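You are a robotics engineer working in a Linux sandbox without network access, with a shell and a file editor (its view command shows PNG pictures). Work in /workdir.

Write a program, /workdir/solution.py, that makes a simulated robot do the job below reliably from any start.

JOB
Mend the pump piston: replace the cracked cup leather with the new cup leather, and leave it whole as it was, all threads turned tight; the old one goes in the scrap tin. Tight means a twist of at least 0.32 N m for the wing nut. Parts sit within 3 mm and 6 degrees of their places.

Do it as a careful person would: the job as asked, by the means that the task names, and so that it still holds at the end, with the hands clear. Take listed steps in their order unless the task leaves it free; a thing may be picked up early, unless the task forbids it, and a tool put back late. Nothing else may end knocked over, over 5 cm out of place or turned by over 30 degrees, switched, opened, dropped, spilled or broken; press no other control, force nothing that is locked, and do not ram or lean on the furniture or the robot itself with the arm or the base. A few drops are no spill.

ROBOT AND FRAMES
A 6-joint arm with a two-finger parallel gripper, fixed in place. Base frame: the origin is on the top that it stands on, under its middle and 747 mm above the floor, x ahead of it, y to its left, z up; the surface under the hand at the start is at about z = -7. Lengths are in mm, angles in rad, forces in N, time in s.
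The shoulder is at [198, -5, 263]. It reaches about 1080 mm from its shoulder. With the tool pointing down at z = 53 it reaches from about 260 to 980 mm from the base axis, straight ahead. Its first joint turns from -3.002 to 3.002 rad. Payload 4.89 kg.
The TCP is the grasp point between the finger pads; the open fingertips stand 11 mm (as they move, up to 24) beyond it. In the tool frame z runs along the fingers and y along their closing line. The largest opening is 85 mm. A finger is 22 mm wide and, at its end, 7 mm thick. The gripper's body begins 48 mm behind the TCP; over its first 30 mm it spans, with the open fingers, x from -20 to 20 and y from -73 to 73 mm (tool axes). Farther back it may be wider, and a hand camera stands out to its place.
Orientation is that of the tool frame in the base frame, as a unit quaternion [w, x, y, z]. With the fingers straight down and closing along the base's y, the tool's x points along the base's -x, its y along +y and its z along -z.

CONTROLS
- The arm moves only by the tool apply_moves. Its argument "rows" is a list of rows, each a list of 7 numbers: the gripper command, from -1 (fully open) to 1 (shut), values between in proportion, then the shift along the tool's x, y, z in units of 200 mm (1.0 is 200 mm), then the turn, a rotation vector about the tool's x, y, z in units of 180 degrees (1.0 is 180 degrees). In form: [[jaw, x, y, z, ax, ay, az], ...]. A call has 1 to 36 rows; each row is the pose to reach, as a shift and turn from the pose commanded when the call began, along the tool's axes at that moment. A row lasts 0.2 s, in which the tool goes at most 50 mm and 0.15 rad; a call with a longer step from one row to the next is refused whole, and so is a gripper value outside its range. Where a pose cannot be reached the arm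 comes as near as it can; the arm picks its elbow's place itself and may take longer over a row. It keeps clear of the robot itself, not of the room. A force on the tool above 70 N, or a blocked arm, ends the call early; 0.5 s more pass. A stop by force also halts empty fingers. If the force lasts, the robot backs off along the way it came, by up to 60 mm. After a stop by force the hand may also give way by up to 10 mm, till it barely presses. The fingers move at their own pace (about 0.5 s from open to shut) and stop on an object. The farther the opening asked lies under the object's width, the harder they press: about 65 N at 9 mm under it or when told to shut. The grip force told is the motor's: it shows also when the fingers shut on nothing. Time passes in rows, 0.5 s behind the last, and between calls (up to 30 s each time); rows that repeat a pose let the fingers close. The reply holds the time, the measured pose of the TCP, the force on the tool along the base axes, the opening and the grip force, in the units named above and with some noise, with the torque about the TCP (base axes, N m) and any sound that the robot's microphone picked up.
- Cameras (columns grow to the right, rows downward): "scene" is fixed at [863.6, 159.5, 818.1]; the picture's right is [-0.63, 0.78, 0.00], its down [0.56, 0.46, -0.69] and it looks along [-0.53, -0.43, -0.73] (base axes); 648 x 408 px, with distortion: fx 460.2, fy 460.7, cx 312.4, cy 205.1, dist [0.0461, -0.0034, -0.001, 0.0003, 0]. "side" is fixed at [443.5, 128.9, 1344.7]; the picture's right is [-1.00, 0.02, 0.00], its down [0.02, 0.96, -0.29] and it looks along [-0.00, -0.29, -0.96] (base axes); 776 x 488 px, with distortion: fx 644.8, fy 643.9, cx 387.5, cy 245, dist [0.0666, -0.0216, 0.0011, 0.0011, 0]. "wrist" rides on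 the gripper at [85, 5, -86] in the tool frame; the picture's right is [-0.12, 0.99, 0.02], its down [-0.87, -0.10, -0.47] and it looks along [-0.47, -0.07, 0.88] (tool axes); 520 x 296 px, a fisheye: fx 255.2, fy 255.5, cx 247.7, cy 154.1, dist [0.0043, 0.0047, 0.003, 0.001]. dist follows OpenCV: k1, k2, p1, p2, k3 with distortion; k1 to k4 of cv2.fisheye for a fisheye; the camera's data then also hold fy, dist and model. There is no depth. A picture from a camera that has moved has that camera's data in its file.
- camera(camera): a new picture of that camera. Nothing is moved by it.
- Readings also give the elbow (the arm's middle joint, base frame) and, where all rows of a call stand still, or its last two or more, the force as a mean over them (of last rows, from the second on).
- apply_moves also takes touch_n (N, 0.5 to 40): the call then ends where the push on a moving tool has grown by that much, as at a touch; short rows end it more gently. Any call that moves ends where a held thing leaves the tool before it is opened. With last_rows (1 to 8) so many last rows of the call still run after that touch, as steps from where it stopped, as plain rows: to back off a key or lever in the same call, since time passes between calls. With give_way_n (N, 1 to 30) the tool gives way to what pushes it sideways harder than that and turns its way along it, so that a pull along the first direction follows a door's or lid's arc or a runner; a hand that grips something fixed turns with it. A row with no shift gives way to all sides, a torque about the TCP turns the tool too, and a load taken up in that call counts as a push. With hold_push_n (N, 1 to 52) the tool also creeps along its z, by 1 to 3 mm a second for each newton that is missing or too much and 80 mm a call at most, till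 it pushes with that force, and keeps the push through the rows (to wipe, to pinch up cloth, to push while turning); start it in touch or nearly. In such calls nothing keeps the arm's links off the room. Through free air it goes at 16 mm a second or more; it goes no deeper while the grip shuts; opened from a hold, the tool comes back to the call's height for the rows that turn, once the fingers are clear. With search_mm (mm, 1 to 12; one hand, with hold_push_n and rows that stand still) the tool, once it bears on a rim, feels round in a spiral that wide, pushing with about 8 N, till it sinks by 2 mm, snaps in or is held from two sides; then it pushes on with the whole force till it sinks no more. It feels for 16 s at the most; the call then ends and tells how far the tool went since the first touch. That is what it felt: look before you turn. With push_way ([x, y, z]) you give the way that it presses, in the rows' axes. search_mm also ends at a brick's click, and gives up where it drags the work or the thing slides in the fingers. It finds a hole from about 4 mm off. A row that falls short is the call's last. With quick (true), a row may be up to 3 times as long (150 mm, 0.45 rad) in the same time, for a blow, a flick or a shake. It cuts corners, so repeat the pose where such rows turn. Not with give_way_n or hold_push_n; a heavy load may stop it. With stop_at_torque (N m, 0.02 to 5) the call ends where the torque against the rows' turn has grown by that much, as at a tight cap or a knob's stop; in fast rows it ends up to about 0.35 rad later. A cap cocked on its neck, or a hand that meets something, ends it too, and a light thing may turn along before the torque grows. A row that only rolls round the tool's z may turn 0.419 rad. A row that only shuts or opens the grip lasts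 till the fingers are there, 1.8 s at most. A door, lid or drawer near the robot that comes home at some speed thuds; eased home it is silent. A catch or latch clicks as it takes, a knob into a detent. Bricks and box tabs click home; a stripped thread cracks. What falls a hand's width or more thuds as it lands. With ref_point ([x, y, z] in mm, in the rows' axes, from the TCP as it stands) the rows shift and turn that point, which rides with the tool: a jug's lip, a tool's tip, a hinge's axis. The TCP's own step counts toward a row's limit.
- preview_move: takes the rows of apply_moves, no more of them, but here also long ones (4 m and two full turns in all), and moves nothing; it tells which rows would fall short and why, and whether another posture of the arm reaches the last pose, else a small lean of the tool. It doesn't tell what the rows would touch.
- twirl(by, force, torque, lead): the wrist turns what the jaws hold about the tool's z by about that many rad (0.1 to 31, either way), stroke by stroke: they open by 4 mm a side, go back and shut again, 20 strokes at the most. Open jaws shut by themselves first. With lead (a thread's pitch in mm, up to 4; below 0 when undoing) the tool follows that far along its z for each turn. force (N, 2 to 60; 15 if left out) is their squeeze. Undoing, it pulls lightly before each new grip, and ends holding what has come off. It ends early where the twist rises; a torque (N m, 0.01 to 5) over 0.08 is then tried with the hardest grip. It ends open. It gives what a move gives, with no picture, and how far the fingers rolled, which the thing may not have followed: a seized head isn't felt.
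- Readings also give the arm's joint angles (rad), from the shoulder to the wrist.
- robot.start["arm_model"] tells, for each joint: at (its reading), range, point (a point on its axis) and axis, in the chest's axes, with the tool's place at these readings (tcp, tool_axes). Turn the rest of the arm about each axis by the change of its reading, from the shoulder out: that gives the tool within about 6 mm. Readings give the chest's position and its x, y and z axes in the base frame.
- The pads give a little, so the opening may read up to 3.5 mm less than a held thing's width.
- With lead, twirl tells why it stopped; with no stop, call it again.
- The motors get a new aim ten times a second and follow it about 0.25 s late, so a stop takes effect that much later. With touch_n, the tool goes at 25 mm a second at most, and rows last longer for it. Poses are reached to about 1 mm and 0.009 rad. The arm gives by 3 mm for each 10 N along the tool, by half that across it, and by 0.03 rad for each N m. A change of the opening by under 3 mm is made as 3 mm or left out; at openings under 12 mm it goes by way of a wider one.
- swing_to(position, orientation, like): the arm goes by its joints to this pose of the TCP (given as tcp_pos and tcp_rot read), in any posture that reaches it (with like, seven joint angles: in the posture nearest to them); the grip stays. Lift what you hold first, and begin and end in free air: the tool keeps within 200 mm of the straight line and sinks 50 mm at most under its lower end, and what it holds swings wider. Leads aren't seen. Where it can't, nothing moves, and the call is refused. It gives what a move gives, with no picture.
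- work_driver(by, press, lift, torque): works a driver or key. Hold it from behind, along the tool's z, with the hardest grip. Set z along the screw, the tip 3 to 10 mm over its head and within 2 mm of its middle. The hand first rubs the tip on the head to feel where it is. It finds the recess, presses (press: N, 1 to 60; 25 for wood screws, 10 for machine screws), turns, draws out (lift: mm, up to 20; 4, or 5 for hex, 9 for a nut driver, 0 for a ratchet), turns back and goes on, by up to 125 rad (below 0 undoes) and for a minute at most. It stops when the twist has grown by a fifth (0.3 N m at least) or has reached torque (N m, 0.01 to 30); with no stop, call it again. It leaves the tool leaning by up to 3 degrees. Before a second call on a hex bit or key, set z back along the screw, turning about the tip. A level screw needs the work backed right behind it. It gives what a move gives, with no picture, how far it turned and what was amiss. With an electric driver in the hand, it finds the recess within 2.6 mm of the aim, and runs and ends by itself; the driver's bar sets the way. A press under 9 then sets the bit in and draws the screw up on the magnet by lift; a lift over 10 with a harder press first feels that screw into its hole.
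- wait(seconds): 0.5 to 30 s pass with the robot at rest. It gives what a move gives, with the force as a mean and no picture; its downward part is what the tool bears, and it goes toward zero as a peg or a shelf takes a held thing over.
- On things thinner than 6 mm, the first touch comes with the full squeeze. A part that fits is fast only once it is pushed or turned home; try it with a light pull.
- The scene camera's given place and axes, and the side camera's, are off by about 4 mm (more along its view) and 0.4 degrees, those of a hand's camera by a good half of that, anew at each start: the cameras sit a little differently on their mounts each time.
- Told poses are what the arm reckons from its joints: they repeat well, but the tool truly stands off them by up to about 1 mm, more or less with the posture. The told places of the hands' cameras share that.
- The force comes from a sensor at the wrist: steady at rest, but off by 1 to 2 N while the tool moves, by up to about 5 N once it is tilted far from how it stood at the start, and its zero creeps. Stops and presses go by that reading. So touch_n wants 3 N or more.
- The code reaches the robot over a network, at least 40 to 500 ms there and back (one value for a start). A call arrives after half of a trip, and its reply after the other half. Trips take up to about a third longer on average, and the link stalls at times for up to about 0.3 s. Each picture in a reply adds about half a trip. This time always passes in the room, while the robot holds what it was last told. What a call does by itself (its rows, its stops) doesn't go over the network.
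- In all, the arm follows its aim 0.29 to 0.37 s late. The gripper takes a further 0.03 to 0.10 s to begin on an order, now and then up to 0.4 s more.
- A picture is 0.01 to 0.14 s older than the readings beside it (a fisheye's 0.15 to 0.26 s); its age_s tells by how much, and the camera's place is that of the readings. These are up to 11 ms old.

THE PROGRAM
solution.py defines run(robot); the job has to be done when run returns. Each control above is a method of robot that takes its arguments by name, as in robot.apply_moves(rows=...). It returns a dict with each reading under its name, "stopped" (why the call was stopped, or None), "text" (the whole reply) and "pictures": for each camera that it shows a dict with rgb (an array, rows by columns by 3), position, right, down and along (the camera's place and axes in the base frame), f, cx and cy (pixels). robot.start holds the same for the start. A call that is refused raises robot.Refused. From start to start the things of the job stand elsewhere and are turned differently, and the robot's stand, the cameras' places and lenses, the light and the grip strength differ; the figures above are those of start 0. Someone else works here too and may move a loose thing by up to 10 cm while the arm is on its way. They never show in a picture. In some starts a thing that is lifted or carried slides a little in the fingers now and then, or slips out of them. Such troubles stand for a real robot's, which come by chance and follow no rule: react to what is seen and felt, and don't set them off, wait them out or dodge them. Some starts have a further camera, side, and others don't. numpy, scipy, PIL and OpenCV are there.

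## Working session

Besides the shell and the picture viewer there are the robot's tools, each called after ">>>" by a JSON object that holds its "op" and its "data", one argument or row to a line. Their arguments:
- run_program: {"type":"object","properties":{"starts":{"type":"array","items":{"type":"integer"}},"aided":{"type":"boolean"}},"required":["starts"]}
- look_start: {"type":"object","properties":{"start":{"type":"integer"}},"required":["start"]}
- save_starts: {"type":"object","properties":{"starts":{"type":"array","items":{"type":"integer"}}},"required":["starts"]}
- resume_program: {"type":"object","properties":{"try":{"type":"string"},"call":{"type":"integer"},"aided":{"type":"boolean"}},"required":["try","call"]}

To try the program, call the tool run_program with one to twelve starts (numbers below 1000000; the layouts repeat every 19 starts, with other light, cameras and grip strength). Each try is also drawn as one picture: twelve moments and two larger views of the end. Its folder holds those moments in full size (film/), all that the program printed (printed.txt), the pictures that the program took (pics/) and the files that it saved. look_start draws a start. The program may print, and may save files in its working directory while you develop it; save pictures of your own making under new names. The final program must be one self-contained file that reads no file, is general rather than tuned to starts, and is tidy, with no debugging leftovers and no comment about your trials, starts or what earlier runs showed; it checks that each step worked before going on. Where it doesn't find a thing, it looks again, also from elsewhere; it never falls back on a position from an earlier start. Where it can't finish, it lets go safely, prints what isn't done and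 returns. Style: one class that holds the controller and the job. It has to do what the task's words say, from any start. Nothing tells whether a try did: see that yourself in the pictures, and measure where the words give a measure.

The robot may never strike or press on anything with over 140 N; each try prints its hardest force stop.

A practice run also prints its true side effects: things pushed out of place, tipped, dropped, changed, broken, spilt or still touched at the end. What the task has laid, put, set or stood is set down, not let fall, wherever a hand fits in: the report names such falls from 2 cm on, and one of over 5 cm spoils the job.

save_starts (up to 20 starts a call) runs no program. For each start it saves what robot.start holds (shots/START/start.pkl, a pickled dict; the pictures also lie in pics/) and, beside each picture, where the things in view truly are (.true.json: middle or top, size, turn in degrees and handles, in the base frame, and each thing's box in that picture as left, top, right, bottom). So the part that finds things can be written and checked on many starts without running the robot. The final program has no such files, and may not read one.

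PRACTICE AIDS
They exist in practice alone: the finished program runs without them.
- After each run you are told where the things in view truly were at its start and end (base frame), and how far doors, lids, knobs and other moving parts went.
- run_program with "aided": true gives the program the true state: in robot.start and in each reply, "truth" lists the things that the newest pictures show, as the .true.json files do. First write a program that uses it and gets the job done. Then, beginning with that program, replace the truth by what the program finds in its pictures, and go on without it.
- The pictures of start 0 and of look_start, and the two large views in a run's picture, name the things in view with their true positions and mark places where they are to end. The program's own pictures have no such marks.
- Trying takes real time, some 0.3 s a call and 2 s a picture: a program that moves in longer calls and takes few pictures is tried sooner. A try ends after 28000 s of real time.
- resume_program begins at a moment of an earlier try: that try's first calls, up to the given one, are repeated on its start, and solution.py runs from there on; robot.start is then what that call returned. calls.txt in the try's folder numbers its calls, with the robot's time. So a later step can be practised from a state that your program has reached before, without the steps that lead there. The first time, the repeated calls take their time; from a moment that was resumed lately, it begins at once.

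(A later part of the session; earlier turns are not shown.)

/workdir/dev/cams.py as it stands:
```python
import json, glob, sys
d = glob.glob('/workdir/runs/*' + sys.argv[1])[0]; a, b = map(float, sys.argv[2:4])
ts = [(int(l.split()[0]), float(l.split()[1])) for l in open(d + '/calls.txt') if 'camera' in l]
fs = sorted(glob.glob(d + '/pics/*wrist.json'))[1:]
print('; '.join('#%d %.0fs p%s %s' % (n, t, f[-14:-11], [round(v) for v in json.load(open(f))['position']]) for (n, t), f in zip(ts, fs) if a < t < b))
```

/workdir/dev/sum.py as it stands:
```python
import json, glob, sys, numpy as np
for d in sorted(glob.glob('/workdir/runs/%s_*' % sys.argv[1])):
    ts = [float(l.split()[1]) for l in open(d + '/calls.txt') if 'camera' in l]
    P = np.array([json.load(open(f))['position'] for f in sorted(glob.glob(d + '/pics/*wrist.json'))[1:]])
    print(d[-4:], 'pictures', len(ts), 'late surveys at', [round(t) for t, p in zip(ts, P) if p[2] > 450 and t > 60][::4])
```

>>> {"op": "run_program", "data": {
  "starts": [1097,1098,1099,1100,1101,1102,1103,1104,1105,1106]
}}

```text
start 1097: the program ran to its end; ended at 810 s after 373 calls; force stops 0; side effects: none; picture: runs/097_start1097/film.png
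truly, at the start (base frame, mm): piston jig middle [431.0, -372.0, 77.0], turned 113.0 degrees; piston plate middle [431.0, -372.0, 80.0], turned 113.0 degrees; cup leather middle [609.0, -338.0, 15.0], turned 92.0 degrees; brass spreader middle [431.0, -372.0, 102.0], turned 113.0 degrees; valve cage middle [431.0, -372.0, 129.0], turned 113.0 degrees; wing nut middle [431.0, -372.0, 156.0], turned 113.0 degrees; cracked cup leather middle [431.0, -372.0, 93.0], turned 113.0 degrees; scrap tin top [169.0, -334.0, 3.0], turned 151.0 degrees
truly, at the end (base frame, mm): piston jig middle [430.0, -372.0, 77.0], turned 113.0 degrees; cup leather middle [430.0, -372.0, 93.0], turned 61.0 degrees; brass spreader middle [430.0, -371.0, 101.0], turned 111.0 degrees; valve cage middle [431.0, -371.0, 129.0], turned 110.0 degrees; wing nut middle [430.0, -372.0, 156.0], turned 37.0 degrees; cracked cup leather middle [166.0, -336.0, 11.0], turned 111.0 degrees; scrap tin top [169.0, -335.0, 3.0], turned 151.0 degrees; spares board middle [590.0, -383.0, 3.0], turned -166.0 degrees; pump piston leaflet middle [232.0, -580.0, 126.0], turned 180.0 degrees; scrap tin middle [169.0, -335.0, 15.0], turned 151.0 degrees

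start 1098: the program ran to its end; ended at 1185 s after 494 calls; force stops 1, the hardest at 70 N; side effects: none; picture: runs/097_start1098/film.png
truly, at the start (base frame, mm): piston jig middle [447.0, -413.0, 75.0], turned 155.0 degrees; piston plate middle [447.0, -413.0, 78.0], turned 155.0 degrees; cup leather middle [673.0, -249.0, 13.0], turned 28.0 degrees; brass spreader middle [447.0, -413.0, 100.0], turned 155.0 degrees; valve cage middle [447.0, -413.0, 127.0], turned 155.0 degrees; wing nut middle [447.0, -413.0, 155.0], turned 155.0 degrees; cracked cup leather middle [447.0, -413.0, 91.0], turned 155.0 degrees; scrap tin top [187.0, -276.0, 0.0], turned 172.0 degrees
truly, at the end (base frame, mm): piston jig middle [446.0, -412.0, 75.0], turned 155.0 degrees; piston plate middle [446.0, -413.0, 78.0], turned 155.0 degrees; cup leather middle [447.0, -413.0, 91.0], turned -93.0 degrees; brass spreader middle [447.0, -412.0, 99.0], turned 94.0 degrees; valve cage middle [447.0, -412.0, 127.0], turned 94.0 degrees; wing nut middle [446.0, -412.0, 154.0], turned 97.0 degrees; cracked cup leather middle [187.0, -277.0, 8.0], turned -12.0 degrees; scrap tin top [187.0, -276.0, 0.0], turned 172.0 degrees; frog game leaflet middle [690.0, -637.0, 127.0], turned 180.0 degrees; spares board middle [684.0, -279.0, 1.0], turned -158.0 degrees; scrap tin middle [187.0, -276.0, 11.0], turned 172.0 degrees

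start 1099: the program ran to its end; ended at 944 s after 387 calls; force stops 0; side effects: none; picture: runs/097_start1099/film.png
truly, at the start (base frame, mm): piston jig middle [485.0, -176.0, 71.0], turned 179.0 degrees; piston plate middle [485.0, -176.0, 74.0], turned 179.0 degrees; cup leather middle [780.0, -326.0, 8.0], turned 16.0 degrees; brass spreader middle [485.0, -176.0, 96.0], turned 179.0 degrees; valve cage middle [485.0, -176.0, 123.0], turned 179.0 degrees; wing nut middle [485.0, -176.0, 151.0], turned 179.0 degrees; cracked cup leather middle [485.0, -176.0, 87.0], turned 179.0 degrees; scrap tin top [254.0, -306.0, -3.0], turned -175.0 degrees
truly, at the end (base frame, mm): piston jig middle [484.0, -174.0, 71.0], turned 179.0 degrees; piston plate middle [485.0, -174.0, 74.0], turned 178.0 degrees; cup leather middle [485.0, -174.0, 87.0], turned -55.0 degrees; brass spreader middle [485.0, -174.0, 96.0], turned 179.0 degrees; valve cage middle [485.0, -175.0, 123.0], turned 178.0 degrees; wing nut middle [484.0, -174.0, 151.0], turned 118.0 degrees; cracked cup leather middle [253.0, -308.0, 5.0], turned -171.0 degrees; scrap tin top [254.0, -306.0, -3.0], turned -175.0 degrees; scrap tin middle [254.0, -306.0, 8.0], turned -175.0 degrees; spares board middle [733.0, -266.0, -3.0], turned 172.0 degrees

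start 1100: the program ran to its end; ended at 852 s after 364 calls; force stops 1, the hardest at 70 N; side effects: none; picture: runs/097_start1100/film.png
truly, at the start (base frame, mm): piston jig middle [533.0, -278.0, 73.0], turned -150.0 degrees; piston plate middle [533.0, -278.0, 76.0], turned -150.0 degrees; cup leather middle [725.0, -230.0, 12.0], turned -89.0 degrees; brass spreader middle [533.0, -278.0, 98.0], turned -150.0 degrees; valve cage middle [533.0, -278.0, 125.0], turned -150.0 degrees; wing nut middle [533.0, -278.0, 152.0], turned -150.0 degrees; cracked cup leather middle [533.0, -278.0, 89.0], turned -150.0 degrees; scrap tin top [320.0, -301.0, -1.0], turned -176.0 degrees; scrap tin middle [320.0, -301.0, 10.0], turned -176.0 degrees
truly, at the end (base frame, mm): piston jig middle [531.0, -277.0, 73.0], turned -151.0 degrees; piston plate middle [530.0, -277.0, 76.0], turned -150.0 degrees; cup leather middle [531.0, -277.0, 89.0], turned -97.0 degrees; brass spreader middle [530.0, -277.0, 97.0], turned 176.0 degrees; valve cage middle [531.0, -277.0, 124.0], turned -150.0 degrees; wing nut middle [531.0, -277.0, 152.0], turned 138.0 degrees; cracked cup leather middle [321.0, -302.0, 7.0], turned -128.0 degrees; scrap tin top [321.0, -301.0, -1.0], turned -176.0 degrees; spares board middle [700.0, -167.0, 0.0], turned 159.0 degrees; scrap tin middle [321.0, -301.0, 10.0], turned -176.0 degrees

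start 1101: the program ran to its end; ended at 828 s after 395 calls; force stops 0; side effects: none; picture: runs/097_start1101/film.png
truly, at the start (base frame, mm): piston jig middle [196.0, 512.0, 73.0], turned -52.0 degrees; piston plate middle [196.0, 512.0, 76.0], turned -52.0 degrees; cup leather middle [216.0, 665.0, 15.0], turned 179.0 degrees; brass spreader middle [196.0, 512.0, 97.0], turned -52.0 degrees; valve cage middle [196.0, 512.0, 123.0], turned -52.0 degrees; wing nut middle [196.0, 512.0, 150.0], turned -52.0 degrees; cracked cup leather middle [196.0, 512.0, 88.0], turned -52.0 degrees; scrap tin top [261.0, 270.0, 2.0], turned -84.0 degrees; pump piston leaflet middle [511.0, 185.0, 134.0], turned -93.0 degrees; scrap tin middle [261.0, 270.0, 13.0], turned -84.0 degrees
truly, at the end (base frame, mm): piston jig middle [196.0, 511.0, 73.0], turned -53.0 degrees; piston plate middle [195.0, 511.0, 76.0], turned -54.0 degrees; cup leather middle [195.0, 511.0, 88.0], turned 148.0 degrees; brass spreader middle [195.0, 510.0, 97.0], turned 5.0 degrees; valve cage middle [195.0, 510.0, 123.0], turned -109.0 degrees; wing nut middle [196.0, 511.0, 149.0], turned -105.0 degrees; cracked cup leather middle [261.0, 272.0, 10.0], turned 23.0 degrees; scrap tin top [261.0, 270.0, 2.0], turned -84.0 degrees; spares board middle [185.0, 681.0, 3.0], turned -93.0 degrees; scrap tin middle [261.0, 270.0, 13.0], turned -84.0 degrees

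start 1102: the program ran to its end; ended at 745 s after 346 calls; force stops 0; side effects: none; picture: runs/097_start1102/film.png
truly, at the start (base frame, mm): piston jig middle [516.0, -309.0, 70.0], turned 141.0 degrees; piston plate middle [516.0, -309.0, 74.0], turned 141.0 degrees; cup leather middle [686.0, -249.0, 10.0], turned 169.0 degrees; brass spreader middle [516.0, -309.0, 95.0], turned 141.0 degrees; valve cage middle [516.0, -309.0, 122.0], turned 141.0 degrees; wing nut middle [516.0, -309.0, 149.0], turned 141.0 degrees; cracked cup leather middle [516.0, -309.0, 86.0], turned 141.0 degrees; scrap tin top [289.0, -255.0, -3.0], turned 163.0 degrees; spares board middle [729.0, -259.0, -2.0], turned -150.0 degrees
truly, at the end (base frame, mm): piston jig middle [516.0, -309.0, 70.0], turned 139.0 degrees; piston plate middle [516.0, -309.0, 74.0], turned 139.0 degrees; cup leather middle [516.0, -309.0, 86.0], turned 138.0 degrees; brass spreader middle [515.0, -309.0, 95.0], turned 110.0 degrees; valve cage middle [516.0, -309.0, 122.0], turned 138.0 degrees; wing nut middle [516.0, -309.0, 149.0], turned 118.0 degrees; cracked cup leather middle [288.0, -257.0, 5.0], turned 138.0 degrees; scrap tin top [289.0, -255.0, -3.0], turned 163.0 degrees; pump piston leaflet middle [324.0, -544.0, 137.0], turned -175.0 degrees; spares board middle [729.0, -259.0, -2.0], turned -150.0 degrees; scrap tin middle [289.0, -255.0, 8.0], turned 163.0 degrees; frog game leaflet middle [803.0, -514.0, 137.0], turned -174.0 degrees

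start 1103: the program ran to its end; ended at 774 s after 359 calls; force stops 0; side effects: none; picture: runs/097_start1103/film.png
truly, at the start (base frame, mm): piston jig middle [414.0, -192.0, 68.0], turned -69.0 degrees; piston plate middle [414.0, -192.0, 71.0], turned -69.0 degrees; cup leather middle [329.0, 123.0, 8.0], turned 133.0 degrees; brass spreader middle [414.0, -192.0, 93.0], turned -69.0 degrees; valve cage middle [414.0, -192.0, 120.0], turned -69.0 degrees; wing nut middle [414.0, -192.0, 147.0], turned -69.0 degrees; cracked cup leather middle [414.0, -192.0, 84.0], turned -69.0 degrees; scrap tin top [643.0, -302.0, -5.0], turned -70.0 degrees; scrap tin middle [643.0, -302.0, 6.0], turned -70.0 degrees
truly, at the end (base frame, mm): piston jig middle [414.0, -191.0, 68.0], turned -70.0 degrees; piston plate middle [414.0, -190.0, 71.0], turned -70.0 degrees; cup leather middle [414.0, -191.0, 84.0], turned 133.0 degrees; brass spreader middle [415.0, -190.0, 92.0], turned -70.0 degrees; valve cage middle [414.0, -191.0, 119.0], turned -11.0 degrees; wing nut middle [414.0, -191.0, 146.0], turned 165.0 degrees; cracked cup leather middle [646.0, -300.0, 3.0], turned 56.0 degrees; scrap tin top [643.0, -302.0, -5.0], turned -70.0 degrees; scrap tin middle [643.0, -302.0, 6.0], turned -70.0 degrees; spares board middle [333.0, 86.0, -4.0], turned -41.0 degrees

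start 1104: the program ran to its end; ended at 756 s after 346 calls; force stops 0; side effects: none; picture: runs/097_start1104/film.png
truly, at the start (base frame, mm): piston jig middle [519.0, -301.0, 75.0], turned -137.0 degrees; piston plate middle [519.0, -301.0, 78.0], turned -137.0 degrees; cup leather middle [667.0, -183.0, 15.0], turned -128.0 degrees; brass spreader middle [519.0, -301.0, 100.0], turned -137.0 degrees; valve cage middle [519.0, -301.0, 127.0], turned -137.0 degrees; wing nut middle [519.0, -301.0, 155.0], turned -137.0 degrees; cracked cup leather middle [519.0, -301.0, 91.0], turned -137.0 degrees; scrap tin top [253.0, -238.0, 2.0], turned -163.0 degrees; pump piston leaflet middle [251.0, -568.0, 136.0], turned -176.0 degrees; scrap tin middle [253.0, -238.0, 13.0], turned -163.0 degrees; spares board middle [725.0, -172.0, 2.0], turned 176.0 degrees; frog game leaflet middle [796.0, -551.0, 136.0], turned -177.0 degrees
truly, at the end (base frame, mm): piston jig middle [518.0, -300.0, 75.0], turned -137.0 degrees; piston plate middle [518.0, -300.0, 78.0], turned -137.0 degrees; cup leather middle [518.0, -300.0, 91.0], turned -158.0 degrees; brass spreader middle [518.0, -301.0, 100.0], turned 133.0 degrees; valve cage middle [519.0, -300.0, 127.0], turned -134.0 degrees; wing nut middle [518.0, -300.0, 154.0], turned 177.0 degrees; cracked cup leather middle [255.0, -241.0, 10.0], turned -86.0 degrees; scrap tin top [253.0, -238.0, 2.0], turned -163.0 degrees; spares board middle [725.0, -172.0, 2.0], turned 176.0 degrees; scrap tin middle [253.0, -238.0, 13.0], turned -163.0 degrees; frog game leaflet middle [796.0, -551.0, 136.0], turned -177.0 degrees; pump piston leaflet middle [251.0, -568.0, 136.0], turned -176.0 degrees

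start 1105: the program ran to its end; ended at 776 s after 348 calls; force stops 0; side effects: none; picture: runs/097_start1105/film.png
truly, at the start (base frame, mm): piston jig middle [230.0, -489.0, 77.0], turned -165.0 degrees; piston plate middle [230.0, -489.0, 81.0], turned -165.0 degrees; cup leather middle [267.0, -243.0, 17.0], turned -55.0 degrees; brass spreader middle [230.0, -489.0, 102.0], turned -165.0 degrees; valve cage middle [230.0, -489.0, 130.0], turned -165.0 degrees; wing nut middle [230.0, -489.0, 157.0], turned -165.0 degrees; cracked cup leather middle [230.0, -489.0, 93.0], turned -165.0 degrees; scrap tin top [223.0, -736.0, 3.0], turned -118.0 degrees
truly, at the end (base frame, mm): piston jig middle [230.0, -489.0, 77.0], turned -165.0 degrees; piston plate middle [230.0, -489.0, 81.0], turned -165.0 degrees; cup leather middle [229.0, -489.0, 93.0], turned -55.0 degrees; brass spreader middle [229.0, -489.0, 102.0], turned -165.0 degrees; valve cage middle [229.0, -488.0, 130.0], turned -165.0 degrees; wing nut middle [230.0, -489.0, 157.0], turned 147.0 degrees; cracked cup leather middle [227.0, -739.0, 11.0], turned -51.0 degrees; scrap tin top [223.0, -736.0, 3.0], turned -118.0 degrees; spares board middle [253.0, -277.0, 4.0], turned -67.0 degrees; scrap tin middle [223.0, -736.0, 15.0], turned -118.0 degrees; pump piston leaflet middle [539.0, -717.0, 130.0], turned -103.0 degrees

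start 1106: the program ran to its end; ended at 903 s after 443 calls; force stops 0; side effects: none; picture: runs/097_start1106/film.png
truly, at the start (base frame, mm): piston jig middle [507.0, -274.0, 66.0], turned -154.0 degrees; piston plate middle [507.0, -274.0, 69.0], turned -154.0 degrees; cup leather middle [714.0, -259.0, 9.0], turned -80.0 degrees; brass spreader middle [507.0, -274.0, 90.0], turned -154.0 degrees; valve cage middle [507.0, -274.0, 116.0], turned -154.0 degrees; wing nut middle [507.0, -274.0, 142.0], turned -154.0 degrees; cracked cup leather middle [507.0, -274.0, 81.0], turned -154.0 degrees; scrap tin top [199.0, -295.0, -4.0], turned 171.0 degrees; pump piston leaflet middle [179.0, -556.0, 119.0], turned 179.0 degrees; scrap tin middle [199.0, -295.0, 7.0], turned 171.0 degrees
truly, at the end (base frame, mm): piston jig middle [510.0, -277.0, 66.0], turned -156.0 degrees; piston plate middle [510.0, -277.0, 69.0], turned -158.0 degrees; cup leather middle [510.0, -277.0, 81.0], turned -172.0 degrees; brass spreader middle [509.0, -277.0, 89.0], turned -154.0 degrees; valve cage middle [509.0, -277.0, 115.0], turned -94.0 degrees; wing nut middle [510.0, -277.0, 141.0], turned -40.0 degrees; cracked cup leather middle [199.0, -299.0, 3.0], turned 24.0 degrees; scrap tin top [199.0, -295.0, -4.0], turned 171.0 degrees; spares board middle [697.0, -214.0, -3.0], turned 162.0 degrees; frog game leaflet middle [776.0, -535.0, 119.0], turned -174.0 degrees; scrap tin middle [199.0, -295.0, 7.0], turned 171.0 degrees
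```

```bash
cd /workdir; for d in runs/097_*; do echo "== $d"; cat $d/printed.txt; done; python3 dev/sum.py 097; grep -v -E 'apply_moves$|camera$' runs/097_start1098/calls.txt runs/097_start1100/calls.txt | head; for s in 1098 1100 1106 1099; do echo "=== $s"; python3 dev/cams.py 097_start$s 0 2000; done; cat dev/mk.sh dev/ev.sh dev/tr.sh
```

```text
== runs/097_start1097
== runs/097_start1098
== runs/097_start1099
== runs/097_start1100
== runs/097_start1101
== runs/097_start1102
== runs/097_start1103
== runs/097_start1104
== runs/097_start1105
== runs/097_start1106
1097 pictures 59 late surveys at []
1098 pictures 98 late surveys at [255, 758]
1099 pictures 65 late surveys at []
1100 pictures 58 late surveys at []
1101 pictures 68 late surveys at [395]
1102 pictures 57 late surveys at []
1103 pictures 58 late surveys at []
1104 pictures 58 late surveys at []
1105 pictures 58 late surveys at []
1106 pictures 71 late surveys at [478]
=== 1098
#4 10s p005 [506, -463, 483]; #6 13s p007 [493, -351, 483]; #8 15s p010 [382, -365, 482]; #10 17s p012 [396, -476, 482]; #12 21s p015 [450, -492, 289]; #14 24s p017 [368, -416, 289]; #16 26s p019 [444, -334, 289]; #18 28s p022 [526, -410, 289]; #20 39s p025 [484, -342, 289]; #22 42s p027 [411, -483, 289]; #39 76s p050 [441, -334, 291]; #41 79s p052 [454, -491, 291]; #43 83s p055 [413, -485, 291]; #45 86s p057 [481, -342, 291]; #58 113s p074 [458, -335, 290]; #60 117s p077 [437, -492, 289]; #99 225s p126 [447, -335, 290]; #101 228s p128 [448, -492, 290]; #103 231s p130 [408, -482, 290]; #105 235s p132 [485, -344, 290]; #107 238s p135 [421, -224, 280]; #109 241s p137 [366, -360, 280]; #112 255s p141 [507, -463, 483]; #114 258s p143 [493, -352, 483]; #116 261s p145 [382, -365, 483]; #118 264s p147 [396, -477, 482]; #120 299s p150 [412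, -245, 175]; #122 302s p152 [552, -208, 174]; #128 326s p159 [599, -238, 179]; #134 340s p166 [504, -160, 174]; #136 343s p168 [568, -291, 174]; #142 365s p175 [504, -159, 154]; #149 379s p183 [441, -335, 290]; #151 382s p185 [454, -491, 290]; #159 406s p194 [245, -199, 155]; #165 420s p201 [440, -334, 290]; #167 424s p203 [453, -492, 290]; #174 438s p211 [413, -484, 260]; #177 446s p214 [544, -409, 162]; #185 462s p222 [440, -334, 290]; #187 465s p225 [453, -491, 290]; #189 468s p227 [413, -484, 290]; #191 471s p229 [481, -342, 290]; #193 476s p231 [618, -324, 174]; #195 478s p233 [572, -463, 173]; #201 499s p240 [441, -89, 161]; #208 513s p247 [440, -334, 290]; #210 516s p250 [454, -492, 290]; #217 532s p257 [414, -484, 245]; #220 543s p260 [203, -198, 383]; #222 548s p263 [205, -201, 159]; #228 561s p269 [205, -199, 383]; #230 567s p271 [690, -173, 173]; #232 570s p273 [607, -292, 174]; #238 588s p280 [444, -334, 276]; #245 604s p287 [443, -334, 291]; #247 607s p289 [451, -491, 290]; #249 613s p292 [389, -167, 174]; #251 616s p294 [521, -104, 173]; #257 635s p300 [464, -335, 286]; #264 650s p308 [465, -336, 290]; #266 653s p310 [431, -490, 290]; #268 660s p312 [246, -176, 174]; #270 662s p314 [389, -150, 174]; #275 675s p319 [358, -122, 154]; #276 675s p320 [358, -122, 154]; #278 683s p323 [488, -344, 280]; #285 697s p330 [489, -345, 290]; #287 700s p332 [406, -479, 289]; #289 705s p334 [493, -251, 174]; #291 708s p336 [586, -137, 173]; #302 737s p348 [441, -334, 290]; #304 740s p350 [455, -491, 290]; #306 745s p352 [498, -258, 173]; #308 748s p354 [577, -135, 173]; #310 758s p356 [507, -461, 483]; #312 761s p359 [493, -351, 483]; #314 764s p361 [383, -364, 482]; #316 767s p363 [397, -475, 482]; #318 804s p366 [530, -202, 173]; #320 806s p368 [568, -62, 173]; #332 841s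 p380 [441, -335, 291]; #334 844s p382 [454, -492, 291]; #336 851s p385 [487, -236, 280]; #338 854s p387 [443, -374, 280]; #346 887s p395 [445, -492, 279]; #356 912s p406 [454, -334, 290]; #358 915s p408 [440, -492, 290]; #360 919s p410 [402, -478, 290]; #362 922s p412 [492, -348, 290]; #386 1001s p438 [449, -333, 290]; #388 1004s p440 [446, -492, 290]; #417 1055s p470 [472, -338, 291]; #419 1058s p472 [421, -487, 291]; #453 1116s p507 [470, -336, 292]; #455 1119s p509 [423, -488, 292]; #488 1175s p543 [443, -333, 291]; #490 1178s p545 [451, -491, 291]
=== 1100
#4 11s p005 [612, -309, 480]; #6 13s p007 [560, -204, 480]; #8 16s p010 [456, -256, 480]; #10 18s p012 [508, -360, 480]; #12 22s p015 [563, -355, 282]; #14 25s p017 [457, -309, 283]; #16 28s p020 [503, -201, 283]; #18 30s p022 [610, -248, 283]; #20 41s p025 [545, -196, 286]; #22 44s p027 [521, -360, 286]; #36 75s p046 [556, -199, 285]; #38 79s p049 [511, -357, 285]; #80 199s p106 [459, -129, 154]; #86 212s p113 [455, -304, 285]; #88 216s p115 [612, -253, 285]; #96 238s p124 [450, -52, 153]; #102 252s p131 [550, -197, 286]; #104 255s p134 [516, -359, 285]; #111 271s p142 [454, -304, 255]; #114 281s p145 [544, -85, 161]; #120 295s p152 [454, -304, 285]; #122 298s p154 [611, -252, 285]; #129 314s p162 [549, -197, 241]; #132 323s p166 [307, -219, 380]; #134 329s p168 [306, -222, 158]; #140 343s p175 [306, -222, 380]; #142 349s p177 [710, -150, 172]; #144 352s p179 [679, -299, 172]; #150 370s p186 [459, -314, 271]; #157 386s p194 [458, -314, 285]; #159 390s p196 [607, -242, 285]; #161 396s p198 [587, 15, 173]; #163 399s p200 [595, -136, 172]; #169 418s p207 [452, -294, 282]; #180 442s p219 [499, -202, 285]; #182 446s p221 [566, -353, 285]; #184 452s p224 [357, -166, 172]; #186 454s p226 [462, -56, 172]; #191 467s p231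 [420, -51, 150]; #192 468s p232 [420, -51, 150]; #194 474s p234 [519, -196, 275]; #201 489s p242 [519, -196, 285]; #203 492s p244 [546, -360, 285]; #205 498s p246 [474, -155, 172]; #207 501s p249 [546, -21, 171]; #213 521s p255 [558, -356, 274]; #223 546s p266 [512, -198, 286]; #225 550s p268 [553, -357, 286]; #227 553s p270 [510, -357, 286]; #229 557s p272 [554, -198, 286]; #260 663s p307 [499, -202, 285]; #262 667s p309 [565, -352, 285]; #289 717s p337 [530, -195, 286]; #291 720s p339 [534, -359, 285]; #326 783s p376 [533, -194, 286]; #328 786s p378 [528, -359, 286]; #358 841s p409 [507, -198, 285]; #360 845s p411 [555, -356, 286]
=== 1106
#4 10s p005 [585, -303, 483]; #6 12s p007 [536, -201, 483]; #8 14s p010 [434, -249, 482]; #10 16s p012 [483, -351, 483]; #12 20s p015 [535, -349, 276]; #14 22s p017 [432, -302, 277]; #16 24s p019 [479, -199, 276]; #18 26s p022 [582, -246, 276]; #20 37s p025 [520, -196, 275]; #22 39s p027 [494, -353, 276]; #37 68s p047 [526, -197, 277]; #39 71s p049 [488, -352, 276]; #87 192s p112 [280, -207, 151]; #93 204s p119 [431, -297, 277]; #95 207s p121 [583, -252, 277]; #103 228s p131 [576, -48, 150]; #109 240s p138 [485, -198, 277]; #111 243s p140 [530, -350, 276]; #118 256s p148 [431, -296, 248]; #132 292s p164 [434, -244, 276]; #134 295s p166 [581, -305, 277]; #136 301s p169 [497, -196, 276]; #138 304s p171 [518, -354, 277]; #145 318s p179 [459, -211, 248]; #148 326s p182 [378, -55, 158]; #155 339s p190 [477, -202, 277]; #157 341s p192 [538, -348, 276]; #164 355s p200 [497, -354, 233]; #168 366s p204 [213, -218, 382]; #170 372s p206 [211, -220, 152]; #176 383s p213 [211, -220, 382]; #178 389s p215 [727, -181, 170]; #180 392s p217 [651, -307, 170]; #186 408s p224 [460, -211, 264]; #194 424s p233 [477, -202, 276]; #196 427s p235 [538, -349,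 276]; #198 432s p237 [354, -150, 169]; #200 434s p239 [458, -46, 169]; #206 449s p246 [498, -198, 273]; #213 463s p253 [497, -197, 276]; #215 466s p256 [519, -355, 277]; #217 471s p258 [534, -174, 169]; #219 473s p260 [608, -46, 169]; #221 478s p262 [584, -303, 482]; #223 481s p264 [536, -201, 482]; #225 483s p266 [435, -250, 482]; #227 486s p268 [483, -351, 482]; #229 491s p271 [455, -198, 267]; #231 494s p273 [522, -67, 267]; #236 505s p278 [521, -67, 151]; #237 505s p279 [521, -67, 151]; #239 510s p281 [477, -203, 267]; #247 524s p290 [478, -202, 276]; #249 527s p292 [539, -349, 276]; #251 534s p294 [278, -175, 170]; #253 536s p296 [420, -136, 170]; #260 557s p304 [531, -352, 266]; #270 579s p315 [490, -198, 277]; #272 581s p317 [527, -353, 277]; #275 586s p320 [479, -203, 277]; #277 589s p322 [539, -349, 278]; #308 689s p356 [478, -202, 277]; #310 692s p358 [540, -349, 276]; #332 730s p381 [505, -196, 278]; #334 733s p383 [513, -355, 278]; #369 787s p419 [514, -196, 278]; #371 790s p421 [503, -355, 278]; #405 844s p457 [513, -196, 278]; #407 847s p459 [504, -356, 278]; #437 894s p490 [481, -202, 278]; #439 897s p492 [537, -350, 278]
=== 1099
#4 11s p005 [559, -197, 482]; #6 14s p007 [509, -101, 482]; #8 16s p010 [413, -151, 482]; #10 19s p012 [463, -247, 482]; #12 23s p015 [515, -247, 289]; #14 26s p017 [414, -205, 289]; #16 29s p020 [456, -105, 289]; #18 32s p022 [556, -146, 289]; #20 42s p025 [495, -100, 286]; #22 46s p027 [475, -252, 286]; #36 81s p046 [411, -195, 286]; #38 85s p049 [560, -157, 285]; #81 210s p107 [550, -57, 150]; #87 224s p114 [411, -161, 286]; #89 227s p116 [561, -191, 286]; #97 252s p126 [621, -231, 149]; #103 266s p133 [500, -100, 286]; #105 270s p135 [470, -250, 286]; #112 286s p143 [412, -200, 256]; #115 294s p146 [298, -66, 156]; #121 308s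 p153 [412, -200, 286]; #123 311s p155 [557, -150, 285]; #130 329s p163 [500, -100, 241]; #133 340s p167 [257, -234, 382]; #135 346s p169 [258, -232, 152]; #141 359s p176 [259, -231, 382]; #143 365s p178 [785, -247, 168]; #145 368s p180 [722, -374, 168]; #151 390s p187 [724, -38, 110]; #157 403s p194 [679, -61, 168]; #159 406s p196 [656, -201, 168]; #165 428s p203 [408, -172, 271]; #172 445s p211 [408, -172, 285]; #174 448s p213 [562, -178, 285]; #176 454s p215 [373, 36, 168]; #178 457s p217 [314, -93, 168]; #188 479s p228 [410, -193, 285]; #190 483s p230 [560, -158, 286]; #192 488s p232 [352, 34, 169]; #194 492s p234 [329, -106, 169]; #200 512s p241 [449, -107, 281]; #208 530s p250 [453, -105, 286]; #210 534s p252 [517, -245, 285]; #212 540s p254 [536, -339, 168]; #214 543s p256 [632, -234, 168]; #219 555s p262 [632, -234, 149]; #220 556s p263 [632, -234, 149]; #222 562s p265 [510, -102, 275]; #229 577s p272 [510, -102, 285]; #231 581s p275 [459, -247, 285]; #233 586s p277 [600, -144, 168]; #235 589s p279 [592, -2, 168]; #241 609s p285 [510, -248, 275]; #251 636s p296 [505, -101, 286]; #253 639s p298 [466, -249, 286]; #255 644s p300 [411, -196, 287]; #257 647s p303 [559, -155, 286]; #287 755s p335 [408, -179, 286]; #289 758s p337 [561, -172, 286]; #309 800s p359 [486, -98, 286]; #311 804s p361 [482, -251, 286]; #345 867s p396 [484, -98, 287]; #347 870s p398 [485, -251, 288]; #381 933s p433 [456, -104, 287]; #383 937s p436 [514, -245, 286]
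cd /workdir; cat dev/vis.py dev/job.py dev/wrap.py $@ > solution.py; python3 -c "import solution"
# usage: ev.sh runprefix [pattern]
for d in /workdir/runs/$1*; do echo "== $(basename $d)"; grep -E "^#[0-9]+ (${2:-TROUBLE|SLID|stays|tight|DROP})|Traceback|Error|^cpu" $d/trace.txt | sed -e 's/ s0\.9[0-9]*//g' -e 's/ s1\.0[0-9]*//g' -e 's/stopped in row [0-9]*: //' | cut -c1-${W:-130}; cat $d/printed.txt | grep -i stopped; done
# usage: tr.sh run from to [all]
awk -v a=$2 -v b=$3 -v all=$4 '{n=$1; sub("#","",n); if (n+0>=a && n+0<=b && (all!="" || $0 ~ /^#/)) print}' /workdir/runs/*$1/trace.txt | sed -e 's/; the commanded pose is now[a-z ]*//' -e 's/stopped in row \([0-9]*\): the force on the tool changed by/touch\1/' -e 's/ s0\.9[0-9]*//' -e 's/ s1\.0[0-9]*//' | cut -c1-${W:-150}
```

View /workdir/runs/097_start1098/film.png

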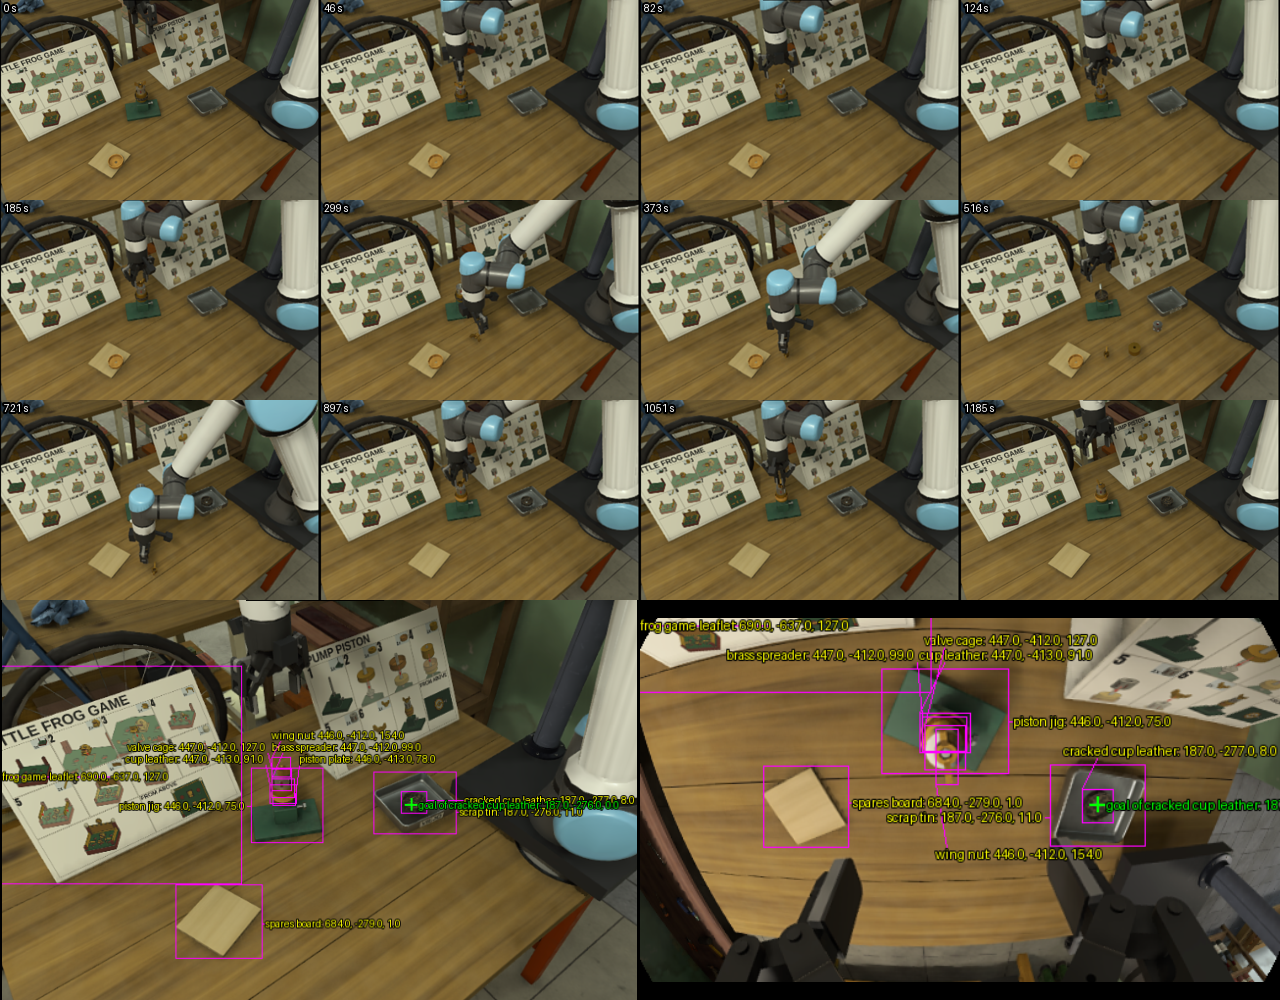

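View /workdir/runs/097_start1100/film.png

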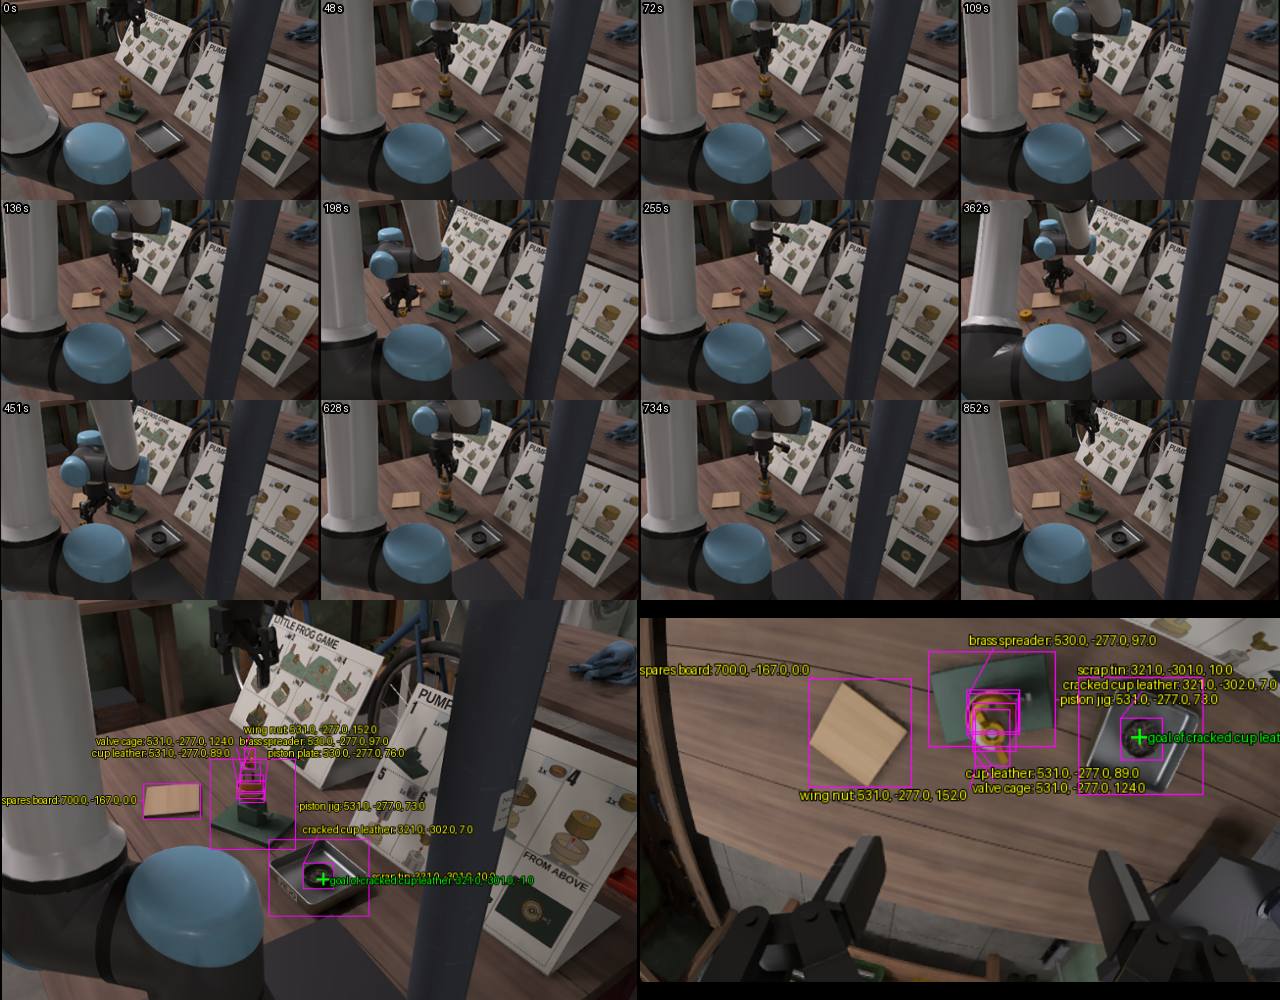

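```bash
cd /workdir && sh dev/mk.sh && cat dev/wrap.py | head -120; grep -n "HOLD_DOWN\b" dev/job.py | head; grep -n "^TWIST\|^TIGHT\|^GIVE\|def stalls" -A3 dev/job.py | head -40
```

```text
import pickle, traceback, time, copy
_S = Bag(n=0, truth={}, pics=[], calls=[], lines=[], job=None, last=None)
_N = {'old leather': 'cracked cup leather', 'new leather': 'cup leather', 'spreader': 'brass spreader'}
def _f(v):
    if isinstance(v, Bag) and hasattr(v, 'p'):
        return '<%s y%.1f t%.1f%s%s>' % (_f(v.p), np.degrees(heading(v.R[:, 0])), np.degrees(tilt(v)), ' s%.3f' % np.max(v.s) if hasattr(v, 's') else '', ' sc%.2f' % v.score if hasattr(v, 'score') else '')
    if isinstance(v, (np.ndarray, list, tuple)): return '[' + ' '.join(_f(x) for x in v) + ']'
    if isinstance(v, (float, np.floating)): return '%.2f' % v if abs(v) < 10 else '%.1f' % v
    return str(v)
def _t(n):
    t = _S.truth.get(_N.get(n, n))
    return '' if not t else '%s %s z%s y%s t%s' % (n, _f([int(x) for x in t['centre'][:2]]), int(t['foot_top_z'][0]), int(t['yaw']), t['tilt'])
def log(*a):
    line = '#%d %s' % (_S.n, ' '.join(_f(x) for x in a))
    for x in a:
        if isinstance(x, str) and x in PARTS and _t(x): line += ' | ' + _t(x)
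    if a[0] in ('see jig', 'measured', 'felt', 'tight'): line += ' | ' + _t('piston jig')
    if a[0] in ('tight', 'started', 'pull', 'felt'): line += ' | ' + _t('wing nut')
    if a[0].startswith('tin'): line += ' | ' + _t('scrap tin')
    _S.lines.append(line)
    if a[0] == 'STEP' or a[0] == 'TROUBLE':
        st = {k: v for k, v in vars(_S.job).items() if k not in ('robot', 'reading') and not callable(v)}
        st['survey'] = [Bag(**{**vars(v), 'slopes': {}, 'rgb': v.rgb.astype(np.uint8), 'clear': v.clear > .5}) for v in st['survey']]
        if len(_S.lines) < 3000: pickle.dump(st, open('state_%d.pkl' % _S.n, 'wb'))
class _Spy:
    def __init__(s, r):
        s._r = r; s.start = r.start; s.Refused = r.Refused; s._note(r.start)
    def _note(s, o):
        if 'tcp_pos' in o: _S.last = o
        t = o.get('truth')
        for th in ((t['things'] if isinstance(t, dict) else t) if t else []):
            if 'centre' in th: _S.truth[th['name']] = th
    def __getattr__(s, name):
        def call(**kw):
            o = getattr(s._r, name)(**kw); _S.n += 1; s._note(o); l = _S.last
            if name == 'camera':
                j = _S.job
                _S.pics.append(dict(tag=str(_S.n), n=_S.n, cam=kw['camera'], pic=o['pictures'][kw['camera']], tcp=l['tcp_pos'], rot=l['tcp_rot'], width=l['gripper_width'], truth=dict(_S.truth),
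                                    mount=j.mount.copy(), jig=copy.deepcopy(j.jig), held=copy.deepcopy(j.held), stack=list(j.stack), by=[f.name for f in traceback.extract_stack()[-6:-1]]))
            else:
                w, x, y, z = o['tcp_rot']; R = Rotation.from_quat([x, y, z, w]).as_matrix()
                _S.lines.append('   %d t%.0f %s r%d p%s y%.1f j%.2f F%s T%s w%.1f g%.0f %s %s' % (_S.n, o['time_s'], traceback.extract_stack()[-4].name, len(kw.get('rows', [])), _f(o['tcp_pos']), np.degrees(heading(R[:, 1])) - 90, o['joint angles'][-1], _f(o.get('mean force', o['force'])), _f(o['wrist_torque']), o['gripper_width'], o['finger_force'], (o['stopped'] or '')[:50], ' '.join(x for x in o['text'].split('\n') if 'sound' in x or 'heard' in x or 'reach' in x)))
            return o
        return call
def run(robot):
    t0 = time.process_time()
    try:
        _S.job = PistonJob(_Spy(robot))
        _dev(_S.job)
    except BaseException:
        _S.lines.append(traceback.format_exc()); print(traceback.format_exc()[-600:])
    finally:
        _S.lines.append('cpu %.0f' % (time.process_time() - t0))
        open('trace.txt', 'w').write('\n'.join(_S.lines) + '\n')
        pickle.dump(_S.pics, open('log.pkl', 'wb'))
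def _dev(job):
    job.run()
721:        self.go(pressed(self.aim, .75 * HOLD_DOWN), pace=4, rest=3)
722:        more = np.clip(HOLD_DOWN - self.push(), 0., .4 * HOLD_DOWN)
724:        return Bag(zero=zero, push=.75 * HOLD_DOWN + more)
```

>>> {"op": "run_program", "data": {
  "starts": [1098,1100],
  "aided": true
}}

```text
start 1098: the program ran to its end; ended at 795 s after 359 calls; force stops 0; side effects: none; picture: runs/098_start1098/film.png
truly, at the start (base frame, mm): piston jig middle [447.0, -413.0, 75.0], turned 155.0 degrees; piston plate middle [447.0, -413.0, 78.0], turned 155.0 degrees; cup leather middle [673.0, -249.0, 13.0], turned 28.0 degrees; brass spreader middle [447.0, -413.0, 100.0], turned 155.0 degrees; valve cage middle [447.0, -413.0, 127.0], turned 155.0 degrees; wing nut middle [447.0, -413.0, 155.0], turned 155.0 degrees; cracked cup leather middle [447.0, -413.0, 91.0], turned 155.0 degrees; scrap tin top [187.0, -276.0, 0.0], turned 172.0 degrees
truly, at the end (base frame, mm): piston jig middle [446.0, -412.0, 75.0], turned 155.0 degrees; piston plate middle [446.0, -411.0, 78.0], turned 155.0 degrees; cup leather middle [447.0, -411.0, 91.0], turned -4.0 degrees; brass spreader middle [446.0, -411.0, 99.0], turned 125.0 degrees; valve cage middle [446.0, -411.0, 127.0], turned 153.0 degrees; wing nut middle [446.0, -412.0, 154.0], turned 95.0 degrees; cracked cup leather middle [187.0, -277.0, 8.0], turned 179.0 degrees; scrap tin top [187.0, -276.0, 0.0], turned 172.0 degrees; frog game leaflet middle [690.0, -637.0, 127.0], turned 180.0 degrees; spares board middle [684.0, -279.0, 1.0], turned -158.0 degrees; scrap tin middle [187.0, -276.0, 11.0], turned 172.0 degrees

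start 1100: the program ran to its end; ended at 850 s after 364 calls; force stops 0; side effects: none; picture: runs/098_start1100/film.png
truly, at the start (base frame, mm): piston jig middle [533.0, -278.0, 73.0], turned -150.0 degrees; piston plate middle [533.0, -278.0, 76.0], turned -150.0 degrees; cup leather middle [725.0, -230.0, 12.0], turned -89.0 degrees; brass spreader middle [533.0, -278.0, 98.0], turned -150.0 degrees; valve cage middle [533.0, -278.0, 125.0], turned -150.0 degrees; wing nut middle [533.0, -278.0, 152.0], turned -150.0 degrees; cracked cup leather middle [533.0, -278.0, 89.0], turned -150.0 degrees; scrap tin top [320.0, -301.0, -1.0], turned -176.0 degrees; scrap tin middle [320.0, -301.0, 10.0], turned -176.0 degrees
truly, at the end (base frame, mm): piston jig middle [531.0, -276.0, 73.0], turned -150.0 degrees; piston plate middle [531.0, -276.0, 76.0], turned -150.0 degrees; cup leather middle [531.0, -277.0, 89.0], turned -100.0 degrees; brass spreader middle [531.0, -277.0, 97.0], turned 176.0 degrees; valve cage middle [531.0, -277.0, 124.0], turned -151.0 degrees; wing nut middle [531.0, -276.0, 152.0], turned 138.0 degrees; cracked cup leather middle [320.0, -301.0, 7.0], turned -127.0 degrees; scrap tin top [320.0, -301.0, -1.0], turned -175.0 degrees; spares board middle [700.0, -167.0, 0.0], turned 158.0 degrees; scrap tin middle [320.0, -301.0, 10.0], turned -175.0 degrees
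```

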